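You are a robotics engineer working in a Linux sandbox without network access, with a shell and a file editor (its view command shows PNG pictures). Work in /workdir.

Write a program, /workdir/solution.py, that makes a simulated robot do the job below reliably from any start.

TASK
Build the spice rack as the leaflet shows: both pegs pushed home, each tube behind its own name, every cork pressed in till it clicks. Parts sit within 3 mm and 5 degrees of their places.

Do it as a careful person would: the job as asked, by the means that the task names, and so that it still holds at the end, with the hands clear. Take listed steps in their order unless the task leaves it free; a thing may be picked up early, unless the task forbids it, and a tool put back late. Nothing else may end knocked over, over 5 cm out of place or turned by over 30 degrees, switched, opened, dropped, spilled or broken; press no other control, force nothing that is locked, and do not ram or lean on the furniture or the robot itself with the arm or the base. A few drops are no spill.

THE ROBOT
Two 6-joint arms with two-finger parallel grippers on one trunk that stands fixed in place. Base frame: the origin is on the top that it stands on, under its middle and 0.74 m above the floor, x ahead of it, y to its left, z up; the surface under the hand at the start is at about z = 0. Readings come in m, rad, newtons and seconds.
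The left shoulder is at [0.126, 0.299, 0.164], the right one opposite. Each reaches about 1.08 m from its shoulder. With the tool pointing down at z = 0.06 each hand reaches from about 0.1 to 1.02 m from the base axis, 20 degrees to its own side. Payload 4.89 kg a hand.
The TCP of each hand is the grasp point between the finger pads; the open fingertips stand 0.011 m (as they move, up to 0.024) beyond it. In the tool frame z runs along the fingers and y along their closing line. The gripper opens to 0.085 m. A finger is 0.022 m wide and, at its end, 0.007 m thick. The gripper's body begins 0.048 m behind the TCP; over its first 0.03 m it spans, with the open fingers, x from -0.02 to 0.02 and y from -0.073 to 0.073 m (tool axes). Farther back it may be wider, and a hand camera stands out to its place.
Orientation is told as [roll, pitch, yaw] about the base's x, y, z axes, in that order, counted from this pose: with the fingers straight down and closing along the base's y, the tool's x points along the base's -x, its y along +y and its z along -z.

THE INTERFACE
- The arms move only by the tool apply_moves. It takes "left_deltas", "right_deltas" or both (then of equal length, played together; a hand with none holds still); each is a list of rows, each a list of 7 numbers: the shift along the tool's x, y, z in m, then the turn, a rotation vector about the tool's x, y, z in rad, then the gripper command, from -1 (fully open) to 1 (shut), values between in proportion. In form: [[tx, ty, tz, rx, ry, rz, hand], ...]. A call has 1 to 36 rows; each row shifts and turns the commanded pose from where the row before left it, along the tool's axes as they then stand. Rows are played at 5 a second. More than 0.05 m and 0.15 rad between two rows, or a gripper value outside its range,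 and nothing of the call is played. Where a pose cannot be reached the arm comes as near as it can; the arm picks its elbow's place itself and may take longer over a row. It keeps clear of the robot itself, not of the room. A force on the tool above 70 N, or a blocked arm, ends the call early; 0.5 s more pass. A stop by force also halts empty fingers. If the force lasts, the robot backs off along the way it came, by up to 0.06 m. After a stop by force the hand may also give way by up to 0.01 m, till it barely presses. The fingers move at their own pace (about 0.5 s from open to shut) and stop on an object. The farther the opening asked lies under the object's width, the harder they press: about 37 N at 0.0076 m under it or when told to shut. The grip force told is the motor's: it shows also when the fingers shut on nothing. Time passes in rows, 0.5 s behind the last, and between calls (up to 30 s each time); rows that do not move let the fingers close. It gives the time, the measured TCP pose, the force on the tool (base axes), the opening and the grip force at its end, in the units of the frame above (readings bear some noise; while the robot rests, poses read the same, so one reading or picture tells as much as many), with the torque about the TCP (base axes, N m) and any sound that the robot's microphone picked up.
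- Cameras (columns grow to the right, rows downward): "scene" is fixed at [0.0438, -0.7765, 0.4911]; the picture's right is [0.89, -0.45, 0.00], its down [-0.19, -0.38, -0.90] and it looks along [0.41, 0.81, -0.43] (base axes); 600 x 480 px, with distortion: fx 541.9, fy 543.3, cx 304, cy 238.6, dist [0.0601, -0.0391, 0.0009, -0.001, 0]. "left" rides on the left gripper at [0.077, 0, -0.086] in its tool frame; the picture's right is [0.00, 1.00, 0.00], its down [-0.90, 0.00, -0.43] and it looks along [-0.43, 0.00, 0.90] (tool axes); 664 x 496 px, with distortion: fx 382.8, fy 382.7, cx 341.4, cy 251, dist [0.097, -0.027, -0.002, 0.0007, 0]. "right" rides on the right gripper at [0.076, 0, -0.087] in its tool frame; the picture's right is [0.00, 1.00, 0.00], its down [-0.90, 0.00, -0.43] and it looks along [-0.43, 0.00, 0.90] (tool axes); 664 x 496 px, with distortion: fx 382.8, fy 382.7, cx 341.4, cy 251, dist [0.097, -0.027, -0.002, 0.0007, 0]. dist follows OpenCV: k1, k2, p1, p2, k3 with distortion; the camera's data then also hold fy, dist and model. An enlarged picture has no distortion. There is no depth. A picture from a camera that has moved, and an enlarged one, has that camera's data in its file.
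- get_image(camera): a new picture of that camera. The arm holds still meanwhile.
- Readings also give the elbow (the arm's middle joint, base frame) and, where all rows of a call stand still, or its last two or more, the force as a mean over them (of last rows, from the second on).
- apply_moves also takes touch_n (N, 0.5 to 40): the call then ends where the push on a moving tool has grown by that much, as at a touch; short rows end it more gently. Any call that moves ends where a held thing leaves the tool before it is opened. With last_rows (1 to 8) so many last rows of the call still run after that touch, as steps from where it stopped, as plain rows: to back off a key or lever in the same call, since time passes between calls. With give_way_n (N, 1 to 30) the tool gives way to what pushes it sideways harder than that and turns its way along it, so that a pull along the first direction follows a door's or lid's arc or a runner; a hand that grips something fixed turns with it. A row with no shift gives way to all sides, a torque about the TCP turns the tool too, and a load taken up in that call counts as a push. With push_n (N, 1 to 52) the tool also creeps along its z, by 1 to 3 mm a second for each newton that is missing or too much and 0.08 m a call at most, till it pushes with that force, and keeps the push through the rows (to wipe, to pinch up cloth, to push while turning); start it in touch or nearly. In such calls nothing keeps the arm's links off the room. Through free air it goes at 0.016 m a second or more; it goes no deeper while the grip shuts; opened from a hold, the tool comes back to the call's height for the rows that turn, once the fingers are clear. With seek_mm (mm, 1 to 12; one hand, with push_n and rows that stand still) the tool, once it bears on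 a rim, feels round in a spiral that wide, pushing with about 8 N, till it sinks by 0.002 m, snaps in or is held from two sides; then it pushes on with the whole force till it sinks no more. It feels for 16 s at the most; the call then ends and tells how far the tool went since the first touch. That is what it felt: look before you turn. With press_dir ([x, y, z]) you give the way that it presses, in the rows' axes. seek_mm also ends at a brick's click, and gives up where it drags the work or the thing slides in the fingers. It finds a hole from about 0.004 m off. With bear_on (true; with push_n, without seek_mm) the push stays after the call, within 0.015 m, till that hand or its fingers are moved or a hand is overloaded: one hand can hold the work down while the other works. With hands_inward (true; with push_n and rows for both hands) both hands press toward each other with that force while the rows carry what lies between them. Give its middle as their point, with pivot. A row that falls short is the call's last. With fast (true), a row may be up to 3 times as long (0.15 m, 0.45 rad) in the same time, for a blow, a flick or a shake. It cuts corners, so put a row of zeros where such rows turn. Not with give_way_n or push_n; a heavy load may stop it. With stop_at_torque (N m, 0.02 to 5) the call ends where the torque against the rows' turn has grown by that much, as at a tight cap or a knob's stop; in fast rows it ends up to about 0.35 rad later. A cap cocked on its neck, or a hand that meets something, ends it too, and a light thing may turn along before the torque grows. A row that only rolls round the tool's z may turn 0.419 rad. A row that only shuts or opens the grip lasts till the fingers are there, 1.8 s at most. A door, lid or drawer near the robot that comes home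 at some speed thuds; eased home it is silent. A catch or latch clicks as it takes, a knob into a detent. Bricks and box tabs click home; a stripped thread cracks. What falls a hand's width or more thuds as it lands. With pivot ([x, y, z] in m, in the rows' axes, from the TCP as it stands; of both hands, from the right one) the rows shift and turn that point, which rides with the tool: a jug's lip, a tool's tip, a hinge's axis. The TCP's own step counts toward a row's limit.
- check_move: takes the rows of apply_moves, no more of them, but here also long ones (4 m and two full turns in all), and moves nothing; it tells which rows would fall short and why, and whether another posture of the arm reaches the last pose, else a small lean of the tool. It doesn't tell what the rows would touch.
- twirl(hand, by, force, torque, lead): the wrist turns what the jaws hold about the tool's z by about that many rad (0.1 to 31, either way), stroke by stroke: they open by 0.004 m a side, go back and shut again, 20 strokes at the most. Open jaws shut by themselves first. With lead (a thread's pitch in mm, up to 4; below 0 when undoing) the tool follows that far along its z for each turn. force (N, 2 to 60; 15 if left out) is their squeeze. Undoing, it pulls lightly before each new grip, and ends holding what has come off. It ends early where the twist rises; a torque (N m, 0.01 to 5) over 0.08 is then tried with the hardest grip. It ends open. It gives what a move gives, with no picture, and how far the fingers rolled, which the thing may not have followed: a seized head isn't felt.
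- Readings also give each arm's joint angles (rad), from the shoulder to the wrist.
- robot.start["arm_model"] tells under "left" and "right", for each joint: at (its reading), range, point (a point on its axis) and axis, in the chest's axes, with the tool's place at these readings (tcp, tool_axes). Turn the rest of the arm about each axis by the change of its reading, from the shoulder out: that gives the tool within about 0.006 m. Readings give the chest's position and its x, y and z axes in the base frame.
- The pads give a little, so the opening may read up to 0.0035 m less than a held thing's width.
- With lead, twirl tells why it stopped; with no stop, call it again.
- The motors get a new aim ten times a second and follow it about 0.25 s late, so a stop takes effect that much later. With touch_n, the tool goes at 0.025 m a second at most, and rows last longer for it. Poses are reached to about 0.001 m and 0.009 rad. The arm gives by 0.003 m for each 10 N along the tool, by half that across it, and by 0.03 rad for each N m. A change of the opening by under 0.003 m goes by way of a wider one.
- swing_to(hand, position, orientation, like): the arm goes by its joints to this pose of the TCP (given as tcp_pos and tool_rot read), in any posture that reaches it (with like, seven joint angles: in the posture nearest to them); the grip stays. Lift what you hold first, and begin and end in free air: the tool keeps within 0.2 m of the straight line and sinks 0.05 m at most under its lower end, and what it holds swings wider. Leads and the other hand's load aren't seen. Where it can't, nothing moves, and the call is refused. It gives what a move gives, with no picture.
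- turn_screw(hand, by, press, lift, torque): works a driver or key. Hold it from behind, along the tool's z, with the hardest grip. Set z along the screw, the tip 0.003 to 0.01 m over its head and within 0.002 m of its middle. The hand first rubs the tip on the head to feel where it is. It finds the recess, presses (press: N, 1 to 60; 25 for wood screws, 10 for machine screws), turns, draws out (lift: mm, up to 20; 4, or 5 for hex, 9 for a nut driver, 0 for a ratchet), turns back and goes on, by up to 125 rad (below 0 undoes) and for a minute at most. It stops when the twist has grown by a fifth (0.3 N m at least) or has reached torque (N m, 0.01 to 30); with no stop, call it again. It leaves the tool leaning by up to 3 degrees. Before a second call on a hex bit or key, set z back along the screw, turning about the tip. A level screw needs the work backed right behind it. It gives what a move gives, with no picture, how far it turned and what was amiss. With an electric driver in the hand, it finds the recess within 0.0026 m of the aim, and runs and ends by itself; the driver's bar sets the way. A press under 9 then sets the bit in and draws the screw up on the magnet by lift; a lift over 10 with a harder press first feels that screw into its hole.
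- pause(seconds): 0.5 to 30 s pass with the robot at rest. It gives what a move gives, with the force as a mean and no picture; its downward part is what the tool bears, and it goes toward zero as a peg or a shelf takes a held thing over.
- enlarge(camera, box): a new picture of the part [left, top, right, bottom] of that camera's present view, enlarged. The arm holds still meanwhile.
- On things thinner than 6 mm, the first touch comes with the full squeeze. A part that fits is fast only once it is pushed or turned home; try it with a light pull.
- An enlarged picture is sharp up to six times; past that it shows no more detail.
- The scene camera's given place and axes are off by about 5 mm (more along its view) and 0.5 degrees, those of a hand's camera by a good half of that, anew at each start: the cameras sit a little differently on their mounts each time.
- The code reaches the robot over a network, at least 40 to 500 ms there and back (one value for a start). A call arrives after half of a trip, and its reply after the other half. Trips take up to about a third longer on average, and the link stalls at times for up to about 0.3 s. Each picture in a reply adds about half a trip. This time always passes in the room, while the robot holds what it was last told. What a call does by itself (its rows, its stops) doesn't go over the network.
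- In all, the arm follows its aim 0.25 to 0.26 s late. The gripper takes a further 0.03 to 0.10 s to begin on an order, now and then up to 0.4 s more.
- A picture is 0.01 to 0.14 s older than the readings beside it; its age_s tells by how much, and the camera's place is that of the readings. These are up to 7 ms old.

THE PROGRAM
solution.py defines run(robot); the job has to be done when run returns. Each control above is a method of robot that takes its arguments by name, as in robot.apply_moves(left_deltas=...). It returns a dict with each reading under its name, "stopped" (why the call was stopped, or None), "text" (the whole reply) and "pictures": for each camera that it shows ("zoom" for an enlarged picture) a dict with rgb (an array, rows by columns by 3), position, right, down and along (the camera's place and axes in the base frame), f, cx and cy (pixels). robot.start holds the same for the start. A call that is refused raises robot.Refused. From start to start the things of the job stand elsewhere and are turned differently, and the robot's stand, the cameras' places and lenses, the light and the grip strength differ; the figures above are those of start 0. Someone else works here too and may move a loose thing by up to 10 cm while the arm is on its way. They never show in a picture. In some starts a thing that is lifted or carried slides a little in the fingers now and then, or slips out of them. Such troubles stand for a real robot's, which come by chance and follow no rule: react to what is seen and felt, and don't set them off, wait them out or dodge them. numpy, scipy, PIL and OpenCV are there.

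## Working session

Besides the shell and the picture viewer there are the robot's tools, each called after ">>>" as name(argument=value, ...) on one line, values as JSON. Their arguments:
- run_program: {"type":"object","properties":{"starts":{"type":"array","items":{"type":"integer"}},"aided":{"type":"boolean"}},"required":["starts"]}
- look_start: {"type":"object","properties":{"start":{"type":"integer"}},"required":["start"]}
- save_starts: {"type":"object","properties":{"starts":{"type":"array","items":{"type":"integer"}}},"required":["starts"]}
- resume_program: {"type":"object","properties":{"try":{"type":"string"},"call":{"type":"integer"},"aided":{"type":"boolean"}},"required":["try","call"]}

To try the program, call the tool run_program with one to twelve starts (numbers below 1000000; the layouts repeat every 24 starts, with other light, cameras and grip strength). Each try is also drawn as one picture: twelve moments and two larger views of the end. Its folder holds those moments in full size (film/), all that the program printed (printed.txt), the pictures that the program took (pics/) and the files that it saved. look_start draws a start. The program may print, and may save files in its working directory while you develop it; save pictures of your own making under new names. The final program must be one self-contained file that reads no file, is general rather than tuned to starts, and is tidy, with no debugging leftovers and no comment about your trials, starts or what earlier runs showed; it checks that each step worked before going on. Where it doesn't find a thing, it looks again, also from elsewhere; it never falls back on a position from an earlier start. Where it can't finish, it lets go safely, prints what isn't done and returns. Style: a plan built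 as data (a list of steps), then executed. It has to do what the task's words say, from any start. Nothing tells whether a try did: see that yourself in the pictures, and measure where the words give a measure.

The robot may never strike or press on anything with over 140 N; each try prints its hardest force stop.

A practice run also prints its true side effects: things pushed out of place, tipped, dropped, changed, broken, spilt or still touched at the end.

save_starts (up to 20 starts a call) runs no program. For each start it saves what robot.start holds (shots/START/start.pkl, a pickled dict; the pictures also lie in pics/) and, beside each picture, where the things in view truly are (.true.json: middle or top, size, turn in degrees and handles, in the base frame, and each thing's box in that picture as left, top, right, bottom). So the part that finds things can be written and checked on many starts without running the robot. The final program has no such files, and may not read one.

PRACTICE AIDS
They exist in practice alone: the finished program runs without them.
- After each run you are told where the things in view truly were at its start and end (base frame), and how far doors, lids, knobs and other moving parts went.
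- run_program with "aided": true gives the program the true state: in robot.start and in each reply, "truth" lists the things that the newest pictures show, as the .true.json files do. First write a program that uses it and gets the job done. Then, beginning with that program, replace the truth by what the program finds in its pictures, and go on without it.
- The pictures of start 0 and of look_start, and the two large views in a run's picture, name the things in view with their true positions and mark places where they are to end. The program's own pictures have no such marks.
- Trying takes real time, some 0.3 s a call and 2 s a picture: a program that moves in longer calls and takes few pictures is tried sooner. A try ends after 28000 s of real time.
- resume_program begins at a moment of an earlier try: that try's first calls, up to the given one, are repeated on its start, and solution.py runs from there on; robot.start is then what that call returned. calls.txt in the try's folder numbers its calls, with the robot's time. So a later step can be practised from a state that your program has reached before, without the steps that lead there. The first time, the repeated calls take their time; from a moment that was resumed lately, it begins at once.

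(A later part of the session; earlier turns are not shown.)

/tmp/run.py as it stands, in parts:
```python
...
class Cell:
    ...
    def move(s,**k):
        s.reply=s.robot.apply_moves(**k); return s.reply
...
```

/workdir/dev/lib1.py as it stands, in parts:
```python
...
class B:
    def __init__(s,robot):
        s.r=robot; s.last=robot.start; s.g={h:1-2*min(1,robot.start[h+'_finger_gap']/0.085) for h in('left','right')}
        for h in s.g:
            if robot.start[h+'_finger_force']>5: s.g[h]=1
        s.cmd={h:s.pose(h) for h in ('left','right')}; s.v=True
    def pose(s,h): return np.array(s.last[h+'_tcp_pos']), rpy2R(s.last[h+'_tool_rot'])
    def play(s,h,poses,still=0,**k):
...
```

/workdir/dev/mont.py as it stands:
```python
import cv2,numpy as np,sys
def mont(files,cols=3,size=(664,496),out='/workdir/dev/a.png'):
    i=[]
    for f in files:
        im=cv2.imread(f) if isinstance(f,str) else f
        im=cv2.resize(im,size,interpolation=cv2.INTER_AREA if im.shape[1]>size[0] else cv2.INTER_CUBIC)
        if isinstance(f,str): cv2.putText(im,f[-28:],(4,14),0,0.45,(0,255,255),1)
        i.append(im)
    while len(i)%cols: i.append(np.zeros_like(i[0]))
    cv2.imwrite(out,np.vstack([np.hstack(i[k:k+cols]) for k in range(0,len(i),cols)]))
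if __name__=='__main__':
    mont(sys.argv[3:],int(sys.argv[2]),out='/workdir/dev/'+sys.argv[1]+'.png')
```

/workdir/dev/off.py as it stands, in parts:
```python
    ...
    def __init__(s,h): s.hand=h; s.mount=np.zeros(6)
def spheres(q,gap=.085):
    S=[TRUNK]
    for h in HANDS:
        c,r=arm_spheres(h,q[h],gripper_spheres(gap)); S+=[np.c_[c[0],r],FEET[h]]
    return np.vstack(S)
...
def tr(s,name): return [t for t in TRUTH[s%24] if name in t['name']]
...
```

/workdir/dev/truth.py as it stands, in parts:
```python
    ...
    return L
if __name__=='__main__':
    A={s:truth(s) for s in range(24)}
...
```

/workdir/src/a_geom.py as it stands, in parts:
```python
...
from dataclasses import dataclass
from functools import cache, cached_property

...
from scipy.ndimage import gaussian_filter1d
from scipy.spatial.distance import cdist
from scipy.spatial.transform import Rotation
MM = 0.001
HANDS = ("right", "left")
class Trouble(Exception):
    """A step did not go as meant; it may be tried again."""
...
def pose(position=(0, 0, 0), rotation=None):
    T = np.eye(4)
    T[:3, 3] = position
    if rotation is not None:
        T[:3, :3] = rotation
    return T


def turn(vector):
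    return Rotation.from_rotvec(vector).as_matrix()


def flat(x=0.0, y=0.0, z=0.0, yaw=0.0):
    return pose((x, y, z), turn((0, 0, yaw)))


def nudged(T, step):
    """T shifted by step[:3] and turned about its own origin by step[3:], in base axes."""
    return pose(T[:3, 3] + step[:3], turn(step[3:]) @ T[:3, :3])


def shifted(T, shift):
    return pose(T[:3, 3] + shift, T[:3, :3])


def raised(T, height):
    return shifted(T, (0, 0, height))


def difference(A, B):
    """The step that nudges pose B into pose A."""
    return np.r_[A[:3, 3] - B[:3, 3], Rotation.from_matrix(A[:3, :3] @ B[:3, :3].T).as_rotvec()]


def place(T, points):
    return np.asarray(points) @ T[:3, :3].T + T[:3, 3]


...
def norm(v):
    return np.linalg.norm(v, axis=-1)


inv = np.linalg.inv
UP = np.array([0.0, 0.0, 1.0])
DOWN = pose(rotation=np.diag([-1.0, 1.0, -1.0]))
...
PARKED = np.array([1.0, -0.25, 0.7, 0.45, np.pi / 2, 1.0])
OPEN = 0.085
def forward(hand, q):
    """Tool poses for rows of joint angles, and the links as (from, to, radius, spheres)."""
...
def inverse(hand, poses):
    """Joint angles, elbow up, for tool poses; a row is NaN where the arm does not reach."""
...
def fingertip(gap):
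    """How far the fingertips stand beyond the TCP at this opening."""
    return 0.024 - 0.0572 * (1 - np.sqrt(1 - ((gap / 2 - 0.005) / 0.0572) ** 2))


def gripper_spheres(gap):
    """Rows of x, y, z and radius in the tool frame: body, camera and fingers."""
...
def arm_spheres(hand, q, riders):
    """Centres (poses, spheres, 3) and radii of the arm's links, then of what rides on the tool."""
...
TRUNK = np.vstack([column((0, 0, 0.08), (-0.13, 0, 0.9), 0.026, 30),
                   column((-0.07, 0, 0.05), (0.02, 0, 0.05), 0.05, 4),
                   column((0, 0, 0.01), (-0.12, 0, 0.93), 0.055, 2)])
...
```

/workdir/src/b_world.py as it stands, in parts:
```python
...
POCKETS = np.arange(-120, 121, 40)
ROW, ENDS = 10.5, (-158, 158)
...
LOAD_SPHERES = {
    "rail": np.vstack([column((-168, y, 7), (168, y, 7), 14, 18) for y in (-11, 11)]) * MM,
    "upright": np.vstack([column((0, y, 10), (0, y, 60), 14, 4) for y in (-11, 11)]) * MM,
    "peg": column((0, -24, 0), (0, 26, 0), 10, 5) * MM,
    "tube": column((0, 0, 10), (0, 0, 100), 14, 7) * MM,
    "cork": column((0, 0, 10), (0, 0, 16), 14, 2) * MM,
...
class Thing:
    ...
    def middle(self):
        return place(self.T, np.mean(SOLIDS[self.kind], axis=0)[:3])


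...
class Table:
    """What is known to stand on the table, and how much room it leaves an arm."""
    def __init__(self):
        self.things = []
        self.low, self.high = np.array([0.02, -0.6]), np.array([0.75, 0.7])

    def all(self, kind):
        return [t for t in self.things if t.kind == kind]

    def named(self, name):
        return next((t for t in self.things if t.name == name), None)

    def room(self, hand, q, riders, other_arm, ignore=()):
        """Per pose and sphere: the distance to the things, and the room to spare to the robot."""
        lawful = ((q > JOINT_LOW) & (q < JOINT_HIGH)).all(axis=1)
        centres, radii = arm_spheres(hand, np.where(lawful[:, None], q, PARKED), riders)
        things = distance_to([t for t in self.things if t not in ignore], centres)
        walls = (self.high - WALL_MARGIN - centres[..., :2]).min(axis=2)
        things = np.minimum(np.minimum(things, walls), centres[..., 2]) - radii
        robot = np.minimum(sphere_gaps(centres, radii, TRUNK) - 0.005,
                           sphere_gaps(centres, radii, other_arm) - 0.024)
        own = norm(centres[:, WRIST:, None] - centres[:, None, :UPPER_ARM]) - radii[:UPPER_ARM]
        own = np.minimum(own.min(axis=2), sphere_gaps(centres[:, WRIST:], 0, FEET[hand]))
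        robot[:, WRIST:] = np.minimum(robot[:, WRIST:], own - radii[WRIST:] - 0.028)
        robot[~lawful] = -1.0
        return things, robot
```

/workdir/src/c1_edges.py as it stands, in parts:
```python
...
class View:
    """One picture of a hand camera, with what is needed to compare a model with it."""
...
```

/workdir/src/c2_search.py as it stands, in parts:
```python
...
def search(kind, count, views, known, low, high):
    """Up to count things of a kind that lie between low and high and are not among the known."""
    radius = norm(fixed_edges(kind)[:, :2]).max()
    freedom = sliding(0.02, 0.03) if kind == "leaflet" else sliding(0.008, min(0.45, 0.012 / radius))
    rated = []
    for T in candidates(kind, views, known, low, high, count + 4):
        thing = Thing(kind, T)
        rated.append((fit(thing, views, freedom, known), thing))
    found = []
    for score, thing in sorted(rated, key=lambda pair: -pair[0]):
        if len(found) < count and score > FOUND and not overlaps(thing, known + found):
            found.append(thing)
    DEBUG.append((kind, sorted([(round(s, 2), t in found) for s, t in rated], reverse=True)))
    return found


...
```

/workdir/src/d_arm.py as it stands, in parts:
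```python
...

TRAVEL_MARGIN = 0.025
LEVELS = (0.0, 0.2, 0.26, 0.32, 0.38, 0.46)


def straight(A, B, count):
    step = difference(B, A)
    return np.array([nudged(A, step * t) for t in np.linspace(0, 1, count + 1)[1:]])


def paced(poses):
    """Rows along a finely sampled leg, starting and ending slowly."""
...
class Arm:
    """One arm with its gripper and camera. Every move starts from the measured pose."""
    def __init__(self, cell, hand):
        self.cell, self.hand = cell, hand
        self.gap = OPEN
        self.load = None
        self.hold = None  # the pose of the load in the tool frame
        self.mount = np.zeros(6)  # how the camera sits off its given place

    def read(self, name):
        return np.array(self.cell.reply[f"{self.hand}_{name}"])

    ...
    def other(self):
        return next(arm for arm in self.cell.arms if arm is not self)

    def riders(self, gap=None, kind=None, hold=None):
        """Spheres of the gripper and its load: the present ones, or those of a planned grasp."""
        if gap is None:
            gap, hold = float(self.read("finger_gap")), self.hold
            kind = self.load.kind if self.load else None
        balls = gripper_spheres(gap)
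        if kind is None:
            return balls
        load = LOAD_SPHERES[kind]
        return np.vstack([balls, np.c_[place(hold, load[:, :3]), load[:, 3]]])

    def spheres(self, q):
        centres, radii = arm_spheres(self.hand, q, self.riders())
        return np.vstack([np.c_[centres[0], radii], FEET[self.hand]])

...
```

```bash
cd /workdir; python3 - <<'E'
s=open('/workdir/src/c2_search.py').read()
s=s.replace("    DEBUG.append((kind, sorted([(round(s, 2), t in found) for s, t in rated], reverse=True)))\n","")
open('/workdir/src/c2_search.py','w').write(s)

s=open('/workdir/src/d_arm.py').read()
a=s.index('    def room(self'); 
s=s[:a]+'''    def room(self, poses, riders, ignore=(), other_q=PARKED):
        ignore = [*ignore, self.load]
        return self.cell.table.room(self.hand, inverse(self.hand, poses), riders, self.other.spheres(other_q), ignore)

    def crowding(self, moves, riders, ignore=()):
        """For each list of poses, how tight it is there; infinite where the arm cannot go."""
        shape = np.shape(moves)[:2] + (-1,)
        things, robot = (gaps.reshape(shape).min(axis=1) for gaps in self.room(moves, riders, ignore))
        tight = np.exp(-things / 0.006).sum(axis=1) / 20 + np.exp(-np.maximum(robot, 0) / 0.015).sum(axis=1) / 5
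        return np.where((things.min(axis=1) > 1.5 * MM) & (robot.min(axis=1) > 2 * MM), tight, np.inf)

    def play(self, poses, still=0, **options):
        """Plays poses as rows and returns why the arm stopped early, or None."""
        command = 1 - 2 * self.gap / OPEN
        rows = []
        for A, B in zip([self.T] + list(poses), poses):
            D = inv(A) @ B
            rows.append([*D[:3, 3], *Rotation.from_matrix(D[:3, :3]).as_rotvec(), command])
        rows = np.array(rows + [[0.0] * 6 + [command]] * still)
        for chunk in np.array_split(rows, -(-len(rows) // 36)):
            reply = self.cell.move(**{self.hand + "_deltas": chunk.tolist()}, **options)
            if self.load and self.read("finger_gap") < self.width - 5 * MM:
                self.cell.table.forget(self.load)
                lost, self.load = self.load, None
                raise Trouble(f"the {lost.kind} slipped out of the fingers")
            if "out of reach" in reply["text"]:
                raise Trouble(f"the {self.hand} arm fell short of a pose")
            if reply["stopped"]:
                return reply["stopped"]
        return None

    def grip(self, gap):
        self.gap = gap
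        self.play([], still=1)

    def glide(self, goal):
        """A straight move through free air."""
        stopped = self.play(paced([self.T, goal]), still=1)
        if stopped:
            raise Trouble(stopped)

    def aim(self, goal):
        """Glides to the goal and takes up what error is left."""
        self.glide(goal)
        for _ in range(4):
            miss = difference(goal, self.T)
            if norm(miss[:3]) < 0.3 * MM and norm(miss[3:]) < 0.003:
                break
            self.play([nudged(self.T, 0.7 * miss)], still=1)

    def feel(self, goal, force, pace=2.5 * MM):
        """Moves slowly toward the goal, and tells whether a touch ended the move."""
        count = int(norm(goal[:3, 3] - self.T[:3, 3]) / pace) + 1
        return self.play(straight(self.T, goal, count), touch_n=force) is not None

    def route(self, goal):
        """Legs to the goal that keep clear of everything: up, across by the joints, and down."""
        start, riders, other_q = self.T, self.riders(), self.other.q
        lifted = [[raised(T, max(0, level - T[2, 3])) for T in (start, goal)] for level in LEVELS]
        things, robot = (gaps.reshape(len(LEVELS), 2, -1) for gaps in self.room(lifted, riders, other_q=other_q))
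        at_start, at_goal = np.minimum(things[0] - 2 * MM, CLOSE_MARGIN)
        on_the_way = np.minimum(things.max(axis=0).min(axis=0) - 2 * MM, TRAVEL_MARGIN)
        from_robot = np.clip(robot[0].min(axis=0) - 2 * MM, -0.03, 0)

        def clear(leg, need):
            things, robot = self.room(leg, riders, other_q=other_q)
            return (things >= need).all() and (robot >= from_robot).all()

        def across(A, B):
            qa, qb = inverse(self.hand, [A, B])
            count = int(np.nan_to_num(np.abs(qb - qa).max()) / 0.03) + 2
            return forward(self.hand, np.linspace(qa, qb, count))[0]

        ends = []
        for A, B in lifted:
            up, down = [start, *straight(start, A, 12)], [B, *straight(B, goal, 12)]
            if clear(up, at_start) and clear(down, at_goal):
                ends.append((up, down))
                if clear(across(A, B), on_the_way):
                    return [up, across(A, B), down]
        for _ in range(200 if ends else 0):
            up, down = ends[self.cell.dice.integers(len(ends))]
            x, y, z, yaw = self.cell.dice.uniform((0.25, -0.3, 0.2, -np.pi), (0.6, 0.3, 0.55, np.pi))
            via = flat(x, y, z, yaw) @ DOWN
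            legs = [across(up[-1], via), across(via, down[0])]
            if all(clear(leg, on_the_way) for leg in legs):
                return [up, *legs, down]
        raise Trouble(f"no clear way for the {self.hand} arm")

    def travel(self, goal):
        legs = [leg for leg in self.route(goal) if norm(difference(leg[0], leg[-1])) > MM]
        stopped = self.play([T for leg in legs for T in paced(leg)], still=1)
        if stopped:
            raise Trouble(stopped)

    def park(self):
        if np.abs(self.q - PARKED).max() > 0.05:
            self.travel(forward(self.hand, PARKED)[0][0])

    def look(self):
        picture = self.cell.robot.get_image(camera=self.hand)["pictures"][self.hand]
        return View(picture, self, np.vstack([TRUNK] + [arm.spheres(arm.q) for arm in self.cell.arms]))

    def look_from(self, eye, target, yaw):
        """A view of the target from as near to the eye point and yaw as the arm gets."""
        self.other.park()
        for shift, twist in DETOURS:
            goal = aimed(np.add(eye, shift), target, yaw + twist)
            if np.isfinite(self.crowding([[goal, raised(goal, -0.02)]], self.riders())):
                self.travel(goal)
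                return self.look()
        raise Trouble(f"the {self.hand} camera cannot be brought over that place")
'''
s=s.replace('''TRAVEL_MARGIN = 0.025
LEVELS = (0.0, 0.2, 0.26, 0.32, 0.38, 0.46)
''','''TRAVEL_MARGIN, CLOSE_MARGIN = 0.025, 0.008
LEVELS = (0.0, 0.14, 0.2, 0.26, 0.32, 0.38, 0.46)
CAMERA = pose((0.0765, 0, -0.0865), turn((0, -0.445, 0)) @ turn((0, 0, np.pi / 2)))  # in the tool frame
DETOURS = [((x, 0, z), twist) for x, z in ((0, 0), (0.06, 0.03), (-0.06, 0.03), (0.14, 0.06), (-0.14, 0.06))
           for twist in (0, 0.5, -0.5)]


def aimed(eye, target, yaw):
    """The tool pose that has its camera at the eye, looking at the target."""
    along = (target - eye) / norm(target - eye)
    right = np.cross([np.cos(yaw), np.sin(yaw), 0], along)
    right /= norm(right)
    return pose(eye, np.c_[right, np.cross(along, right), along]) @ inv(CAMERA)
''')
s=s.replace('''        self.load = None
        self.hold = None  # the pose of the load in the tool frame
''','''        self.load = None
        self.hold = None  # the pose of the load in the tool frame
        self.width = None  # and its width between the fingers
''')
a=s.index('    def riders('); b=s.index('    def spheres(')
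s=s[:a]+'''    def riders(self):
        """Spheres of the gripper and its load, in the tool frame."""
        balls = gripper_spheres(self.read("finger_gap"))
        if self.load is None:
            return balls
        load = LOAD_SPHERES[self.load.kind]
        return np.vstack([balls, np.c_[place(self.hold, load[:, :3]), load[:, 3]]])

'''+s[b:]
s=s.replace("arm_spheres(self.hand, q, self.riders())",'arm_spheres(self.hand, q, gripper_spheres(self.read("finger_gap")))')
open('/workdir/src/d_arm.py','w').write(s)

s=open('/workdir/src/b_world.py').read()
s=s.replace('''    def room(self''','''    def forget(self, thing):
        self.things.remove(thing)
        self.last_seen = thing.middle

    def room(self''')
s=s.replace('''        self.things = []
''','''        self.things = []
        self.last_seen = None  # where a thing that is missed now was last
''')
open('/workdir/src/b_world.py','w').write(s)
E
cat > src/e_plan.py <<'E'


# ---------------------------------------------------------------- the plan

@dataclass(frozen=True, eq=False)
class Step:
    """Builds one part in: it is put at a seat that is given in the frame of another part."""
    name: str
    kind: str
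    onto: str
    seat: np.ndarray


PLAN = [
    *(Step(f"upright {n}", "upright", "plinth", flat(x * MM, ROW * MM, 10 * MM)) for n, x in enumerate(ENDS, 1)),
    Step("rail", "rail", "plinth", flat(0, ROW * MM, 76 * MM)),
    *(Step(f"peg {n}", "peg", f"upright {n}", flat(0, -14 * MM, 84.5 * MM)) for n in (1, 2)),
    *(Step(f"tube {n}", "tube", "rail", flat(x * MM, 0, -62 * MM)) for n, x in enumerate(POCKETS, 1)),
    *(Step(f"cork {n}", "cork", f"tube {n}", flat(0, 0, 118 * MM)) for n in range(1, 8)),
]


@dataclass(frozen=True)
class Handling:
    """How a kind of part is gripped and put in. Lengths are in mm, in the part's frame."""
    grips: list  # point, closing axis, width, and how far the fingertips pass the point
    spins: int  # turns about its z at which it looks the same
    entry: tuple  # from its seat to where the way in begins
    hovers: list  # from its seat to places where the camera sees that seat
    force: float  # newtons, at which the way in ends


X, Y = np.eye(3)[:2]
HANDLING = {
    "upright": Handling([((0, 0, 65), X, 18, 14), ((0, 0, 50), Y, 44, 8)], 2, (0, 0, 18), [(0, 0, 50)], 6),
    "rail": Handling([((0, 0, 7), Y, 44, 4)], 2, (0, 0, 39), [(0, 70, 70), (0, -90, 70)], 6),
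    "peg": Handling([((0, -23, 0), X, 16, 5.5), ((0, -23, 0), -X, 16, 5.5)], 1, (0, -45, 0), [(0, 37, 55)], 3),
    "tube": Handling([((0, 0, 105), Y, 24.4, 14)], 24, (0, 0, 80), [(0, 0, 100)], 6),
    "cork": Handling([((0, 0, 18.5), Y, 26.3, 8)], 24, (0, 0, 16), [(0, 0, 55)], 12),
}
STAND_OFF = 0.06


@dataclass(eq=False)
class Grasp:
    """A way to bring a thing to its seat."""
    cost: float
    arm: Arm
    thing: Thing
    hold: np.ndarray  # the thing's pose in the tool frame
    width: float
    opening: float
    spin: np.ndarray  # turns the thing into the like-looking pose in which it is gripped
    seat_spin: np.ndarray  # and its seat likewise
    hover: np.ndarray


def holds(kind):
    """Holds of a kind as (cost, pose in the tool frame, width, opening), the plainest first."""
    found = []
    for rank, (point, across, width, depth) in enumerate(HANDLING[kind].grips):
        for lean, shallower, slack in product((0, 15, -15, 30, -30, 45, -45), (0, 4, 9), (16, 7)):
            if shallower <= 11 * np.sin(np.radians(abs(lean))) + 2:
                z = turn(np.radians(lean) * across) @ -UP
                tcp = np.array(point) * MM + z * ((depth - shallower) * MM - fingertip(width * MM))
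                cost = 0.7 * rank + abs(lean) / 15 + shallower / 4 + (slack < 10)
                found.append((cost, inv(pose(tcp, np.c_[np.cross(across, z), across, z])), width * MM,
                              (width + slack) * MM))
    return sorted(found, key=lambda hold: hold[0])


def backed(tool, distance):
    return tool @ pose((0, 0, -distance))


def offset(seat, millimetres):
    return seat[:3, :3] @ np.array(millimetres) * MM


def best_grasp(arms, things, seat):
    """The arm, thing and hold that bring one of the things to the seat most easily, or None."""
    kind = things[0].kind
    handling = HANDLING[kind]
    spins = np.array([flat(yaw=2 * np.pi * i / handling.spins) for i in range(handling.spins)])
    entry, best = offset(seat, handling.entry), None
    for (plain, hold, width, opening), arm in product(holds(kind), arms):
        plain += 0.5 * (np.abs(arm.other.q - PARKED).max() > 0.05)
        if best and plain > best.cost:
            continue
        fingers, puts = gripper_spheres(opening), seat @ spins @ inv(hold)
        hovers = [offset(seat, hover) for hover in handling.hovers]
        putting = np.array([arm.crowding([[T, backed(T, STAND_OFF), shifted(T, entry), shifted(T, hover)]
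                                          for T in puts], fingers, things) for hover in hovers])
        for thing in things if np.isfinite(putting).any() else []:
            takes = thing.T @ spins @ inv(hold)
            taking = arm.crowding([[T, backed(T, STAND_OFF / 2), backed(T, STAND_OFF), raised(T, 0.05)]
                                   for T in takes], fingers, [thing])
            taking[(takes[:, 2, 2] > -0.5) | (np.abs(takes[:, 2, 1]) > 0.1)] = np.inf
            rolls = [np.nan_to_num(inverse(arm.hand, poses)[:, 5]) for poses in (takes, puts)]
            costs = plain + taking[:, None] + putting.min(axis=0)
            costs += 0.05 * (np.abs(rolls[0][:, None] - rolls[1]) + np.abs(rolls[0][:, None]) + np.abs(rolls[1]))
            if kind == "tube":  # its label is to face the way that the plinth's names do
                costs += 1 - np.eye(len(spins))
            i, j = np.unravel_index(np.argmin(costs), costs.shape)
            if costs[i, j] < (best.cost if best else np.inf):
                best = Grasp(costs[i, j], arm, thing, hold, width, opening, spins[i], spins[j],
                             hovers[np.argmin(putting[:, j])])
    return best
E
sed -i 's/^from functools import cache, cached_property$/from functools import cache, cached_property\nfrom itertools import product/; s/^from scipy.spatial.distance import cdist$/from scipy.optimize import linear_sum_assignment\nfrom scipy.spatial.distance import cdist/' src/a_geom.py
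cat > /tmp/t6.py <<'E'
exec(open('/workdir/dev/off.py').read())
for f in ('d_arm','e_plan'): exec(compile(open(f'/workdir/src/{f}.py').read(),f,'exec'))
N=['red pepper','oregano','turmeric','cajun','garlic','cayenne','curry']
class C:
    def __init__(s):
        s.table=Table(); s.arms=[Arm(s,h) for h in HANDS]; s.dice=np.random.default_rng(0); s.reply={}
        for a in s.arms: s.set(a,forward(a.hand,PARKED)[0][0]); s.reply[a.hand+'_finger_gap']=.085
    def set(s,a,T): s.reply[a.hand+'_tcp_pos']=T[:3,3]; s.reply[a.hand+'_tool_rot']=Rotation.from_matrix((T@inv(DOWN))[:3,:3]).as_euler('xyz')
    def go(s,a,T):
        try: n=len(a.route(T))
        except Trouble: n=0
        s.set(a,T); return {0:'!',3:'',4:'v'}[n]
def sim(s):
    F=pickle.load(open(f'/tmp/found{s}.pkl','rb')); c=C(); tb=c.table; tb.things=[Thing(*t) for t in F['things']]; tb.low,tb.high=F['low'],F['high']
    tb.things[0].name='plinth'; out=[]; t0=time.time()
    for t in tb.all('tube'): t.name='tube %d'%(1+N.index(min(tr(s,'tube'),key=lambda u:norm(t.T[:2,3]-u['centre'][:2]))['name'][:-5]))
    for st in PLAN:
        seat=tb.named(st.onto).T@st.seat; L=[t for t in tb.all(st.kind) if not t.built and t.name in ('',st.name)]
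        g=best_grasp(c.arms,L,seat)
        if not g: out.append(f'{st.name}:NONE{[np.round(t.middle[:2],2).tolist() for t in L]}'); L[0].T=seat; L[0].built=True; L[0].name=st.name; continue
        a=g.arm; r=''
        if np.abs(a.other.q-PARKED).max()>.05: r+=c.go(a.other,forward(a.other.hand,PARKED)[0][0])
        take=g.thing.T@g.spin@inv(g.hold); put=seat@g.seat_spin@inv(g.hold); c.reply[a.hand+'_finger_gap']=g.opening
        r+=c.go(a,backed(take,.06)); a.load,a.hold=g.thing,g.hold; c.set(a,raised(take,.03)); r+=c.go(a,shifted(put,g.hover)); a.load=None; c.set(a,backed(put,.06))
        g.thing.T=seat; g.thing.built=True; g.thing.name=st.name
        lean=round(np.degrees(np.arccos(min(1,-g.hold[2,2]))))
        out.append(f"{st.name[0]}{a.hand[0].upper()}{g.cost:.1f}{'/%d'%lean if lean else ''}{'n' if g.opening-g.width<.01 else ''}{'s' if st.kind=='tube' and (g.spin!=g.seat_spin).any() else ''}{r}")
    print(s,'%.0fs'%(time.time()-t0),*out,flush=True)
for s in sys.argv[1:]: sim(int(s))
E
export OMP_NUM_THREADS=1 OPENBLAS_NUM_THREADS=1; (python3 /tmp/t6.py 0 1 3 4 5 7 8 9 12 13 > /tmp/o1 2>&1 &  python3 /tmp/t6.py 15 17 18 20 21 22 26 34 35 > /tmp/o2 2>&1; wait); cat /tmp/o1 /tmp/o2
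```

```text
0 4s uR0.1 uR0.2 rR0.4 pR0.6 pR0.6 tL0.7 tL0.2 tL0.2 tL0.2 tL0.2 tL0.2 tL0.2 cL0.2 cL0.3 cL0.2 cL0.2 cL0.4 cL1.7 cL1.7/15
1 4s uR0.1 uR0.3 rR0.2 pR0.6 pR0.6 tL0.7 tL0.2 tL0.2 tL0.2 tL0.2 tL0.2 tL0.1 cL0.2 cL0.3 cL0.2 cL0.2 cL0.2 cL0.4 cL3.3/30
3 4s uL0.1 uL0.2 rL0.3 pR1.1 pR0.8 tL0.8 tL0.3 tL0.2 tL0.3 tL0.2 tL0.3 tL0.2 cL0.2 cL0.3 cL0.2 cL0.2 cL0.2 cL0.2 cL0.2
4 4s uR0.1 uL0.9 rL0.3 pL0.7 pL0.7 tL0.2 tL0.2 tL0.2 tL0.2 tL0.2 tL0.2 tL0.1 cL0.2 cL0.2 cL0.2 cL0.3 cL0.2 cL0.3 cL2.8/15
5 4s uL0.1 uL0.1 rL0.4 pR1.2 pR0.8 tL0.8 tL0.2 tL0.3 tL0.2 tL0.3 tL0.2 tL0.2 cL0.2 cL0.3 cL0.3 cL0.3 cL0.3 cL0.3 cR1.0
7 6s uL0.1 uL0.2 rL0.3 pR1.2 pR0.9 tR0.1! tL0.8 tL0.2 tL0.3 tL0.2 tL0.3 tL0.2 cL0.2 cL0.3 cL0.2 cL0.2 cL0.2 cL0.3 cL1.0
8 6s uL0.1 uL0.2 rL0.3 pR1.1 pR0.7 tR0.2! tL0.7 tL0.2 tL0.2 tL0.2 tL0.2 tL0.2 cL0.2 cL0.3 cL0.2 cL0.2 cL0.3 cL0.4 cL0.6
9 4s uL0.2 uL1.6/15 rL0.3 pL0.8 pL0.9 tL0.3 tL0.2 tL0.4 tL0.3 tL0.3 tL0.3 tL0.2 cL0.2 cL0.2 cL0.2 cL0.2 cL0.3 cL0.2 cL0.4
12 6s uL0.0 uL0.1 rL0.3v! pL0.7 pL0.7 tL0.2 tL0.2 tL0.2 tL0.2 tL0.2 tL0.2 tL0.1 cL0.2 cL0.3 cL0.3 cL0.3 cR0.7 cR0.4 cR1.5/15
13 11s uR0.1 uR1.6/15 rR0.4 pR0.5 peg 2:NONE[[0.47, -0.02]] tR0.2v tR0.2!! tL0.6 tL0.2 tL1.3/15 tR0.8 tL1.8/15! cL0.2 cL0.2 cL0.2 cL0.2 cR0.8 cR0.4 cR1.5/15
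15 4s uL0.0 uL0.2 rL0.3 pR1.1 pR2.5/15 tL0.7 tL0.2 tL0.2 tL0.2 tL0.2 tL0.2 tL0.2 cL0.2 cL0.3 cL0.3 cL0.3 cL0.3 cL0.3 cL1.4
17 23s uR0.1 uL1.0 rL0.3 pR1.1 pR0.6 tR0.2 tR0.2! tR0.1! tL0.7 tL0.2 tL0.2 tL0.1 cL0.2 cL0.2 cL0.3!! cL0.3! cL0.3 cL0.3 cL1.4/15!!
18 13s uL0.1 uR0.7 rR0.3 pR0.8 pL1.3 tL0.3 tL0.3 tL0.3 tL0.3! tL1.3/15!! tR0.8 tR0.3 cR0.2 cR0.2 cR0.2 cR0.3 cR1.3/15 cL1.8/15 cL3.3/30
20 24s uL0.2 uR1.7/15 rR0.2 pR0.5 pR0.6 tR0.4 tR0.4! tR0.4! tL0.8! tR0.8!!! tR0.3 tR0.3 cR0.2 cR0.2 cR0.2 cR0.2 cR0.3 cR1.4/15 cR3.3/30
21 7s uL0.1 upright 2:NONE[[0.26, -0.28]] rL0.3 pR1.1 pR2.6/15 tR0.1! tL0.7 tL0.2 tL0.2 tL0.2 tL0.2 tL0.2 cL0.2 cL0.3 cL0.2 cL0.3 cL0.4 cL1.1 cL1.8/15
22 3s uR0.1 uR0.2 rR0.3 pR0.8 pR0.9 tL0.7 tL0.2 tL0.2 tL0.2 tL0.2 tL0.2 tL0.2 cL0.2 cL0.3 cL0.2 cL0.2 cL0.2 cL0.2 cL0.4
26 8s uR0.1 uR0.3 rR0.3 pR0.6 pR0.7 tR0.1 tR0.1 tR0.1 tR0.1! tR0.1! tR0.1 tR0.1 cR0.2 cR0.2 cR0.2 cR0.2 cR0.3 cR0.4 cL1.2
34 4s uL0.1 uL0.2 rL0.3 pL0.7 pL0.7 tL0.2 tL0.2 tL0.3 tL0.2 tL0.2 tL0.2 tL0.2 cL0.2 cL0.2 cL0.2 cL0.2 cL0.2 cR0.7 cL2.3/15
35 9s uL0.0 uR2.4/15 rR0.3 pR0.6 pR0.9 tR0.1 tR0.2! tR0.1! tL0.7 tL0.2 tL0.2 tL0.2 cL0.2 cL0.2 cL0.3 cL0.3 cL0.5 cL0.7 cR0.7
```

```bash
cd /workdir; cat > /tmp/t7.py <<'E'
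exec(open('/tmp/t6.py').read().split('def sim')[0])
def setup(s,upto):
    F=pickle.load(open(f'/tmp/found{s}.pkl','rb')); c=C(); tb=c.table; tb.things=[Thing(*t) for t in F['things']]; tb.low,tb.high=F['low'],F['high']; tb.things[0].name='plinth'
    for t in tb.all('tube'): t.name='tube %d'%(1+N.index(min(tr(s,'tube'),key=lambda u:norm(t.T[:2,3]-u['centre'][:2]))['name'][:-5]))
    for st in PLAN:
        seat=tb.named(st.onto).T@st.seat; L=[t for t in tb.all(st.kind) if not t.built and t.name in ('',st.name)]
        if st.name==upto: return c,seat,L
        L.sort(key=lambda t:-t.T[2,2]); L[0].T=seat; L[0].built=True; L[0].name=st.name
def why(a,poses,f,ig):
    th,ro=a.room(poses,f,ig); return ' '.join(f'[{t.min()*1e3:.0f}@{t.argmin()} {r.min()*1e3:.0f}@{r.argmin()}]' for t,r in zip(th,ro))
if __name__=='__main__':
    c,seat,L=setup(13,'peg 2'); print(seat[:3,3])
    for cost,hold,w,o in holds('peg'):
        if o-w<.01: continue
        f=gripper_spheres(o); T=seat@inv(hold)
        print('%.1f'%cost,np.round(hold[2,:3],2),np.round(hold[1,0]),*[a.hand[0]+why(a,[T,shifted(T,offset(seat,(0,-45,0))),shifted(T,offset(seat,(0,37,55)))],f,L) for a in c.arms],'take',why(c.arms[0],[L[0].T@inv(hold)],f,L))
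    c,seat,L=setup(21,'upright 2'); print(L[0].T)
    for cost,hold,w,o in holds('upright'):
      for sp in (0,np.pi):
        T=L[0].T@flat(yaw=sp)@inv(hold); f=gripper_spheres(o)
        if T[2,2]<-.5 and abs(T[2,1])<.1 and o-w>.01: print('%.1f'%cost,np.round(T[:3,2],2),*[a.hand[0]+why(a,[T,backed(T,.06)],f,L)+' put '+why(a,[seat@flat(yaw=k)@inv(hold) for k in (0,np.pi)],f,L) for a in c.arms])
    for s,n in ((7,'tube 1'),(20,'tube 4'),(17,'cork 3')):
        c,seat,L=setup(s,n); g=best_grasp(c.arms[:1] if s==7 else c.arms[1:],L,seat); a=g.arm; f=gripper_spheres(g.opening)
        for T in (backed(g.thing.T@g.spin@inv(g.hold),.06),shifted(seat@g.seat_spin@inv(g.hold),g.hover)): print(s,T[:3,3],inverse(a.hand,T),why(a,[raised(T,max(0,l-T[2,3])) for l in LEVELS],f,[]))
E
python3 /tmp/t7.py
```

```text
[-0.    0.13  0.09]
0.0 [-0. -0. -1.] 1.0 r[5@72 -14@31] [49@72 22@41] [36@64 -30@31] l[-34@13 10@43] [-98@13 50@41] [-17@13 -15@43] take [3@46 175@3]
0.7 [-0. -0. -1.] -1.0 r[5@46 -14@31] [49@46 -19@43] [36@46 -30@31] l[-34@13 49@43] [-98@13 3@43] [-17@13 27@41] take [-15@43 175@3]
1.0 [-0.    0.26 -0.97] 1.0 r[6@54 31@41] [49@54 -6@41] [34@64 10@43] l[-108@13 20@27] [-169@13 3@41] [-83@13 10@43] take [-1@41 173@3]
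1.0 [-0.   -0.26 -0.97] 1.0 r[4@54 -42@31] [45@43 -32@31] [34@54 -27@43] l[4@54 -16@43] [-10@13 25@43] [80@13 -1000@0] take [1@54 178@3]
1.7 [-0.   -0.26 -0.97] -1.0 r[4@64 -42@31] [48@76 -32@31] [34@64 -26@32] l[4@46 13@34] [-10@13 46@43] [34@64 -6@34] take [1@46 178@3]
1.7 [-0.    0.26 -0.97] -1.0 r[6@64 -15@43] [102@0 -1000@0] [34@54 19@31] l[-108@13 8@43] [-169@13 -46@43] [-83@13 56@41] take [-14@43 173@3]
2.0 [-0.    0.26 -0.97] 1.0 r[9@54 31@41] [51@54 -6@41] [38@64 11@43] l[-112@13 23@27] [-170@13 3@41] [-86@13 11@43] take [-0@41 173@3]
2.0 [-0.   -0.26 -0.97] 1.0 r[5@54 -39@31] [48@55 -32@31] [38@72 -28@43] l[5@72 -17@43] [-12@13 24@43] [80@13 -1000@0] take [5@54 178@3]
2.0 [-0.    0.5  -0.87] 1.0 r[7@54 -8@34] [50@54 -41@34] [33@46 37@34] l[80@13 -1000@0] [80@13 -1000@0] [-137@13 17@27] take [-23@34 172@3]
2.0 [-0.   -0.5  -0.87] 1.0 r[4@73 -34@33] [25@43 -41@31] [33@72 -27@43] l[80@13 -1000@0] [80@13 -1000@0] [80@13 -1000@0] take [-0@54 159@31]
2.7 [-0.   -0.26 -0.97] -1.0 r[5@64 -39@31] [48@47 -32@31] [38@46 -26@32] l[5@46 12@34] [-12@13 48@43] [38@46 -6@34] take [5@46 178@3]
2.7 [-0.    0.26 -0.97] -1.0 r[9@64 -15@43] [102@0 -1000@0] [38@54 20@31] l[-112@13 8@43] [-170@13 -46@43] [-86@13 57@41] take [-15@43 173@3]
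2.7 [-0.   -0.5  -0.87] -1.0 r[4@47 -34@33] [37@40 -41@31] [33@46 -25@37] l[4@65 -26@34] [37@40 -3@34] [33@64 -25@37] take [-0@64 159@31]
2.7 [-0.    0.5  -0.87] -1.0 r[102@0 -1000@0] [102@0 -1000@0] [102@0 -1000@0] l[80@13 -1000@0] [80@13 -1000@0] [-137@13 17@27] take [-23@34 172@3]
3.0 [-0.    0.5  -0.87] 1.0 r[11@54 -9@34] [52@54 -41@34] [36@46 36@34] l[80@13 -1000@0] [80@13 -1000@0] [-141@13 19@27] take [-23@34 172@3]
3.0 [-0.   -0.5  -0.87] 1.0 r[4@72 -35@43] [29@43 -40@31] [36@72 -25@43] l[80@13 -1000@0] [80@13 -1000@0] [80@13 -1000@0] take [3@54 158@31]
3.0 [ 0.    0.71 -0.71] 1.0 r[9@54 -55@34] [51@54 -64@36] [32@46 -18@34] l[80@13 -1000@0] [80@13 -1000@0] [80@13 -1000@0] take [-62@35 172@3]
3.0 [-0.   -0.71 -0.71] 1.0 r[3@55 -44@43] [14@43 -39@33] [32@54 -37@39] l[80@13 -1000@0] [80@13 -1000@0] [80@13 -1000@0] take [-2@54 141@31]
3.7 [-0.   -0.5  -0.87] -1.0 r[4@46 -34@33] [40@40 -40@31] [36@46 -24@37] l[4@46 -26@34] [40@40 -4@34] [36@64 -24@37] take [3@46 158@31]
3.7 [-0.    0.5  -0.87] -1.0 r[102@0 -1000@0] [102@0 -1000@0] [102@0 -1000@0] l[80@13 -1000@0] [80@13 -1000@0] [-141@13 19@27] take [-23@34 172@3]
3.7 [-0.   -0.71 -0.71] -1.0 r[3@65 -39@37] [18@40 -39@33] [32@64 -37@39] l[3@65 -39@37] [18@40 -32@34] [32@64 -37@39] take [-2@64 141@31]
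3.7 [ 0.    0.71 -0.71] -1.0 r[102@0 -1000@0] [102@0 -1000@0] [102@0 -1000@0] l[80@13 -1000@0] [80@13 -1000@0] [80@13 -1000@0] take [-62@35 172@3]
4.0 [ 0.    0.71 -0.71] 1.0 r[13@54 -55@34] [54@54 -64@36] [34@46 -19@35] l[80@13 -1000@0] [80@13 -1000@0] [80@13 -1000@0] take [-65@35 172@3]
4.0 [-0.   -0.71 -0.71] 1.0 r[3@73 -43@43] [18@43 -37@33] [34@72 -38@39] l[80@13 -1000@0] [80@13 -1000@0] [80@13 -1000@0] take [1@54 139@31]
4.7 [-0.   -0.71 -0.71] -1.0 r[3@65 -38@37] [21@40 -37@33] [34@46 -38@39] l[3@65 -38@37] [21@40 -32@34] [34@64 -38@39] take [1@46 139@31]
4.7 [ 0.    0.71 -0.71] -1.0 r[102@0 -1000@0] [102@0 -1000@0] [102@0 -1000@0] l[80@13 -1000@0] [80@13 -1000@0] [80@13 -1000@0] take [-65@35 172@3]
5.2 [ 0.    0.71 -0.71] 1.0 r[18@54 -55@34] [59@54 -63@36] [38@64 -21@35] l[80@13 -1000@0] [80@13 -1000@0] [80@13 -1000@0] take [-69@35 172@3]
5.2 [-0.   -0.71 -0.71] 1.0 r[3@54 -43@43] [23@43 -34@33] [38@54 -38@39] l[80@13 -1000@0] [80@13 -1000@0] [80@13 -1000@0] take [5@54 137@31]
6.0 [-0.   -0.71 -0.71] -1.0 r[3@64 -37@37] [24@40 -34@33] [38@64 -38@39] l[3@64 -37@37] [24@40 -32@34] [38@64 -38@39] take [5@46 137@31]
6.0 [ 0.    0.71 -0.71] -1.0 r[102@0 -1000@0] [102@0 -1000@0] [102@0 -1000@0] l[80@13 -1000@0] [80@13 -1000@0] [80@13 -1000@0] take [-69@35 172@3]
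[[ 0.28  0.   -0.96  0.32]
 [-0.96  0.   -0.28 -0.27]
 [ 0.    1.    0.    0.02]
 [ 0.    0.    0.    1.  ]]
2.0 [ 0.83  0.24 -0.5 ] r[102@0 -1000@0] [102@0 -1000@0] put [36@46 134@31] [36@46 188@3] l[-26@43 -84@35] [4@43 -114@34] put [36@46 105@31] [36@46 182@16]
2.0 [ 0.83  0.24 -0.5 ] r[102@0 -1000@0] [102@0 -1000@0] put [36@54 188@3] [36@54 117@43] l[-2@41 -84@35] [31@41 -114@34] put [36@54 182@16] [36@54 105@31]
3.0 [ 0.83  0.24 -0.5 ] r[102@0 -1000@0] [102@0 -1000@0] put [39@46 133@31] [39@46 188@3] l[-26@43 -87@35] [6@43 -113@34] put [39@46 103@31] [39@46 183@16]
3.0 [ 0.83  0.24 -0.5 ] r[102@0 -1000@0] [102@0 -1000@0] put [39@54 188@3] [39@54 117@43] l[-1@41 -87@35] [34@41 -113@34] put [39@54 183@16] [39@54 103@31]
3.0 [ 0.68  0.19 -0.71] r[102@0 -1000@0] [102@0 -1000@0] put [35@46 98@35] [35@46 185@3] l[-15@43 -49@34] [36@43 -44@34] put [35@46 55@31] [35@46 187@8]
3.0 [ 0.68  0.19 -0.71] r[102@0 -1000@0] [102@0 -1000@0] put [35@54 185@3] [35@54 98@35] l[6@46 -49@34] [49@46 -44@34] put [35@54 187@8] [35@54 55@31]
4.0 [ 0.68  0.19 -0.71] r[102@0 -1000@0] [102@0 -1000@0] put [38@46 96@35] [38@46 185@3] l[-13@43 -50@34] [40@43 -42@34] put [38@46 54@31] [38@46 187@8]
4.0 [ 0.68  0.19 -0.71] r[102@0 -1000@0] [102@0 -1000@0] put [38@54 185@3] [38@54 96@35] l[9@64 -50@34] [52@46 -42@34] put [38@54 187@8] [38@54 54@31]
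5.2 [ 0.68  0.19 -0.71] r[102@0 -1000@0] [102@0 -1000@0] put [42@46 93@35] [42@46 185@3] l[-9@43 -51@34] [44@43 -42@37] put [42@64 52@31] [42@46 187@8]
5.2 [ 0.68  0.19 -0.71] r[102@0 -1000@0] [102@0 -1000@0] put [42@54 185@3] [42@54 93@35] l[13@46 -51@34] [55@46 -42@37] put [42@54 187@8] [42@54 52@31]
7 [0.32 0.4  0.18] [[ 1.11  1.03  0.43  1.46  1.57 -0.01]] [25@68 53@16] [25@68 53@16] [41@68 53@16] [102@0 -1000@0] [102@0 -1000@0] [102@0 -1000@0] [102@0 -1000@0]
7 [0.28 0.23 0.23] [[ 1.05  0.47  1.29  1.76  1.57 -0.24]] [98@64 119@16] [98@64 119@16] [98@64 119@16] [102@0 122@16] [102@0 123@16] [102@0 119@16] [102@0 96@31]
20 [0.41 0.39 0.18] [[-0.3  -0.35  2.28  1.93  1.57  1.7 ]] [25@68 153@16] [25@68 153@16] [29@3 150@16] [29@3 144@16] [29@3 143@16] [29@3 145@16] [29@3 153@16]
20 [0.18 0.1  0.23] [[ 0.81 -0.4   2.19  1.79  1.57 -0.54]] [4@13 135@44] [4@13 135@44] [4@13 135@44] [-1@13 140@44] [-3@13 148@44] [1@13 157@44] [15@13 168@44]
17 [ 0.31 -0.2   0.09] [[ 0.98  0.53  1.56  2.09  1.57 -0.31]] [48@68 118@16] [94@68 125@16] [102@0 133@16] [102@0 139@16] [102@0 141@16] [102@0 138@16] [102@0 125@16]
17 [0.22 0.13 0.22] [[ 0.65 -0.42  2.22  1.8   1.57 -0.33]] [20@13 156@43] [20@13 156@43] [20@13 156@43] [15@13 179@43] [14@13 198@44] [18@13 199@3] [30@13 199@3]
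```

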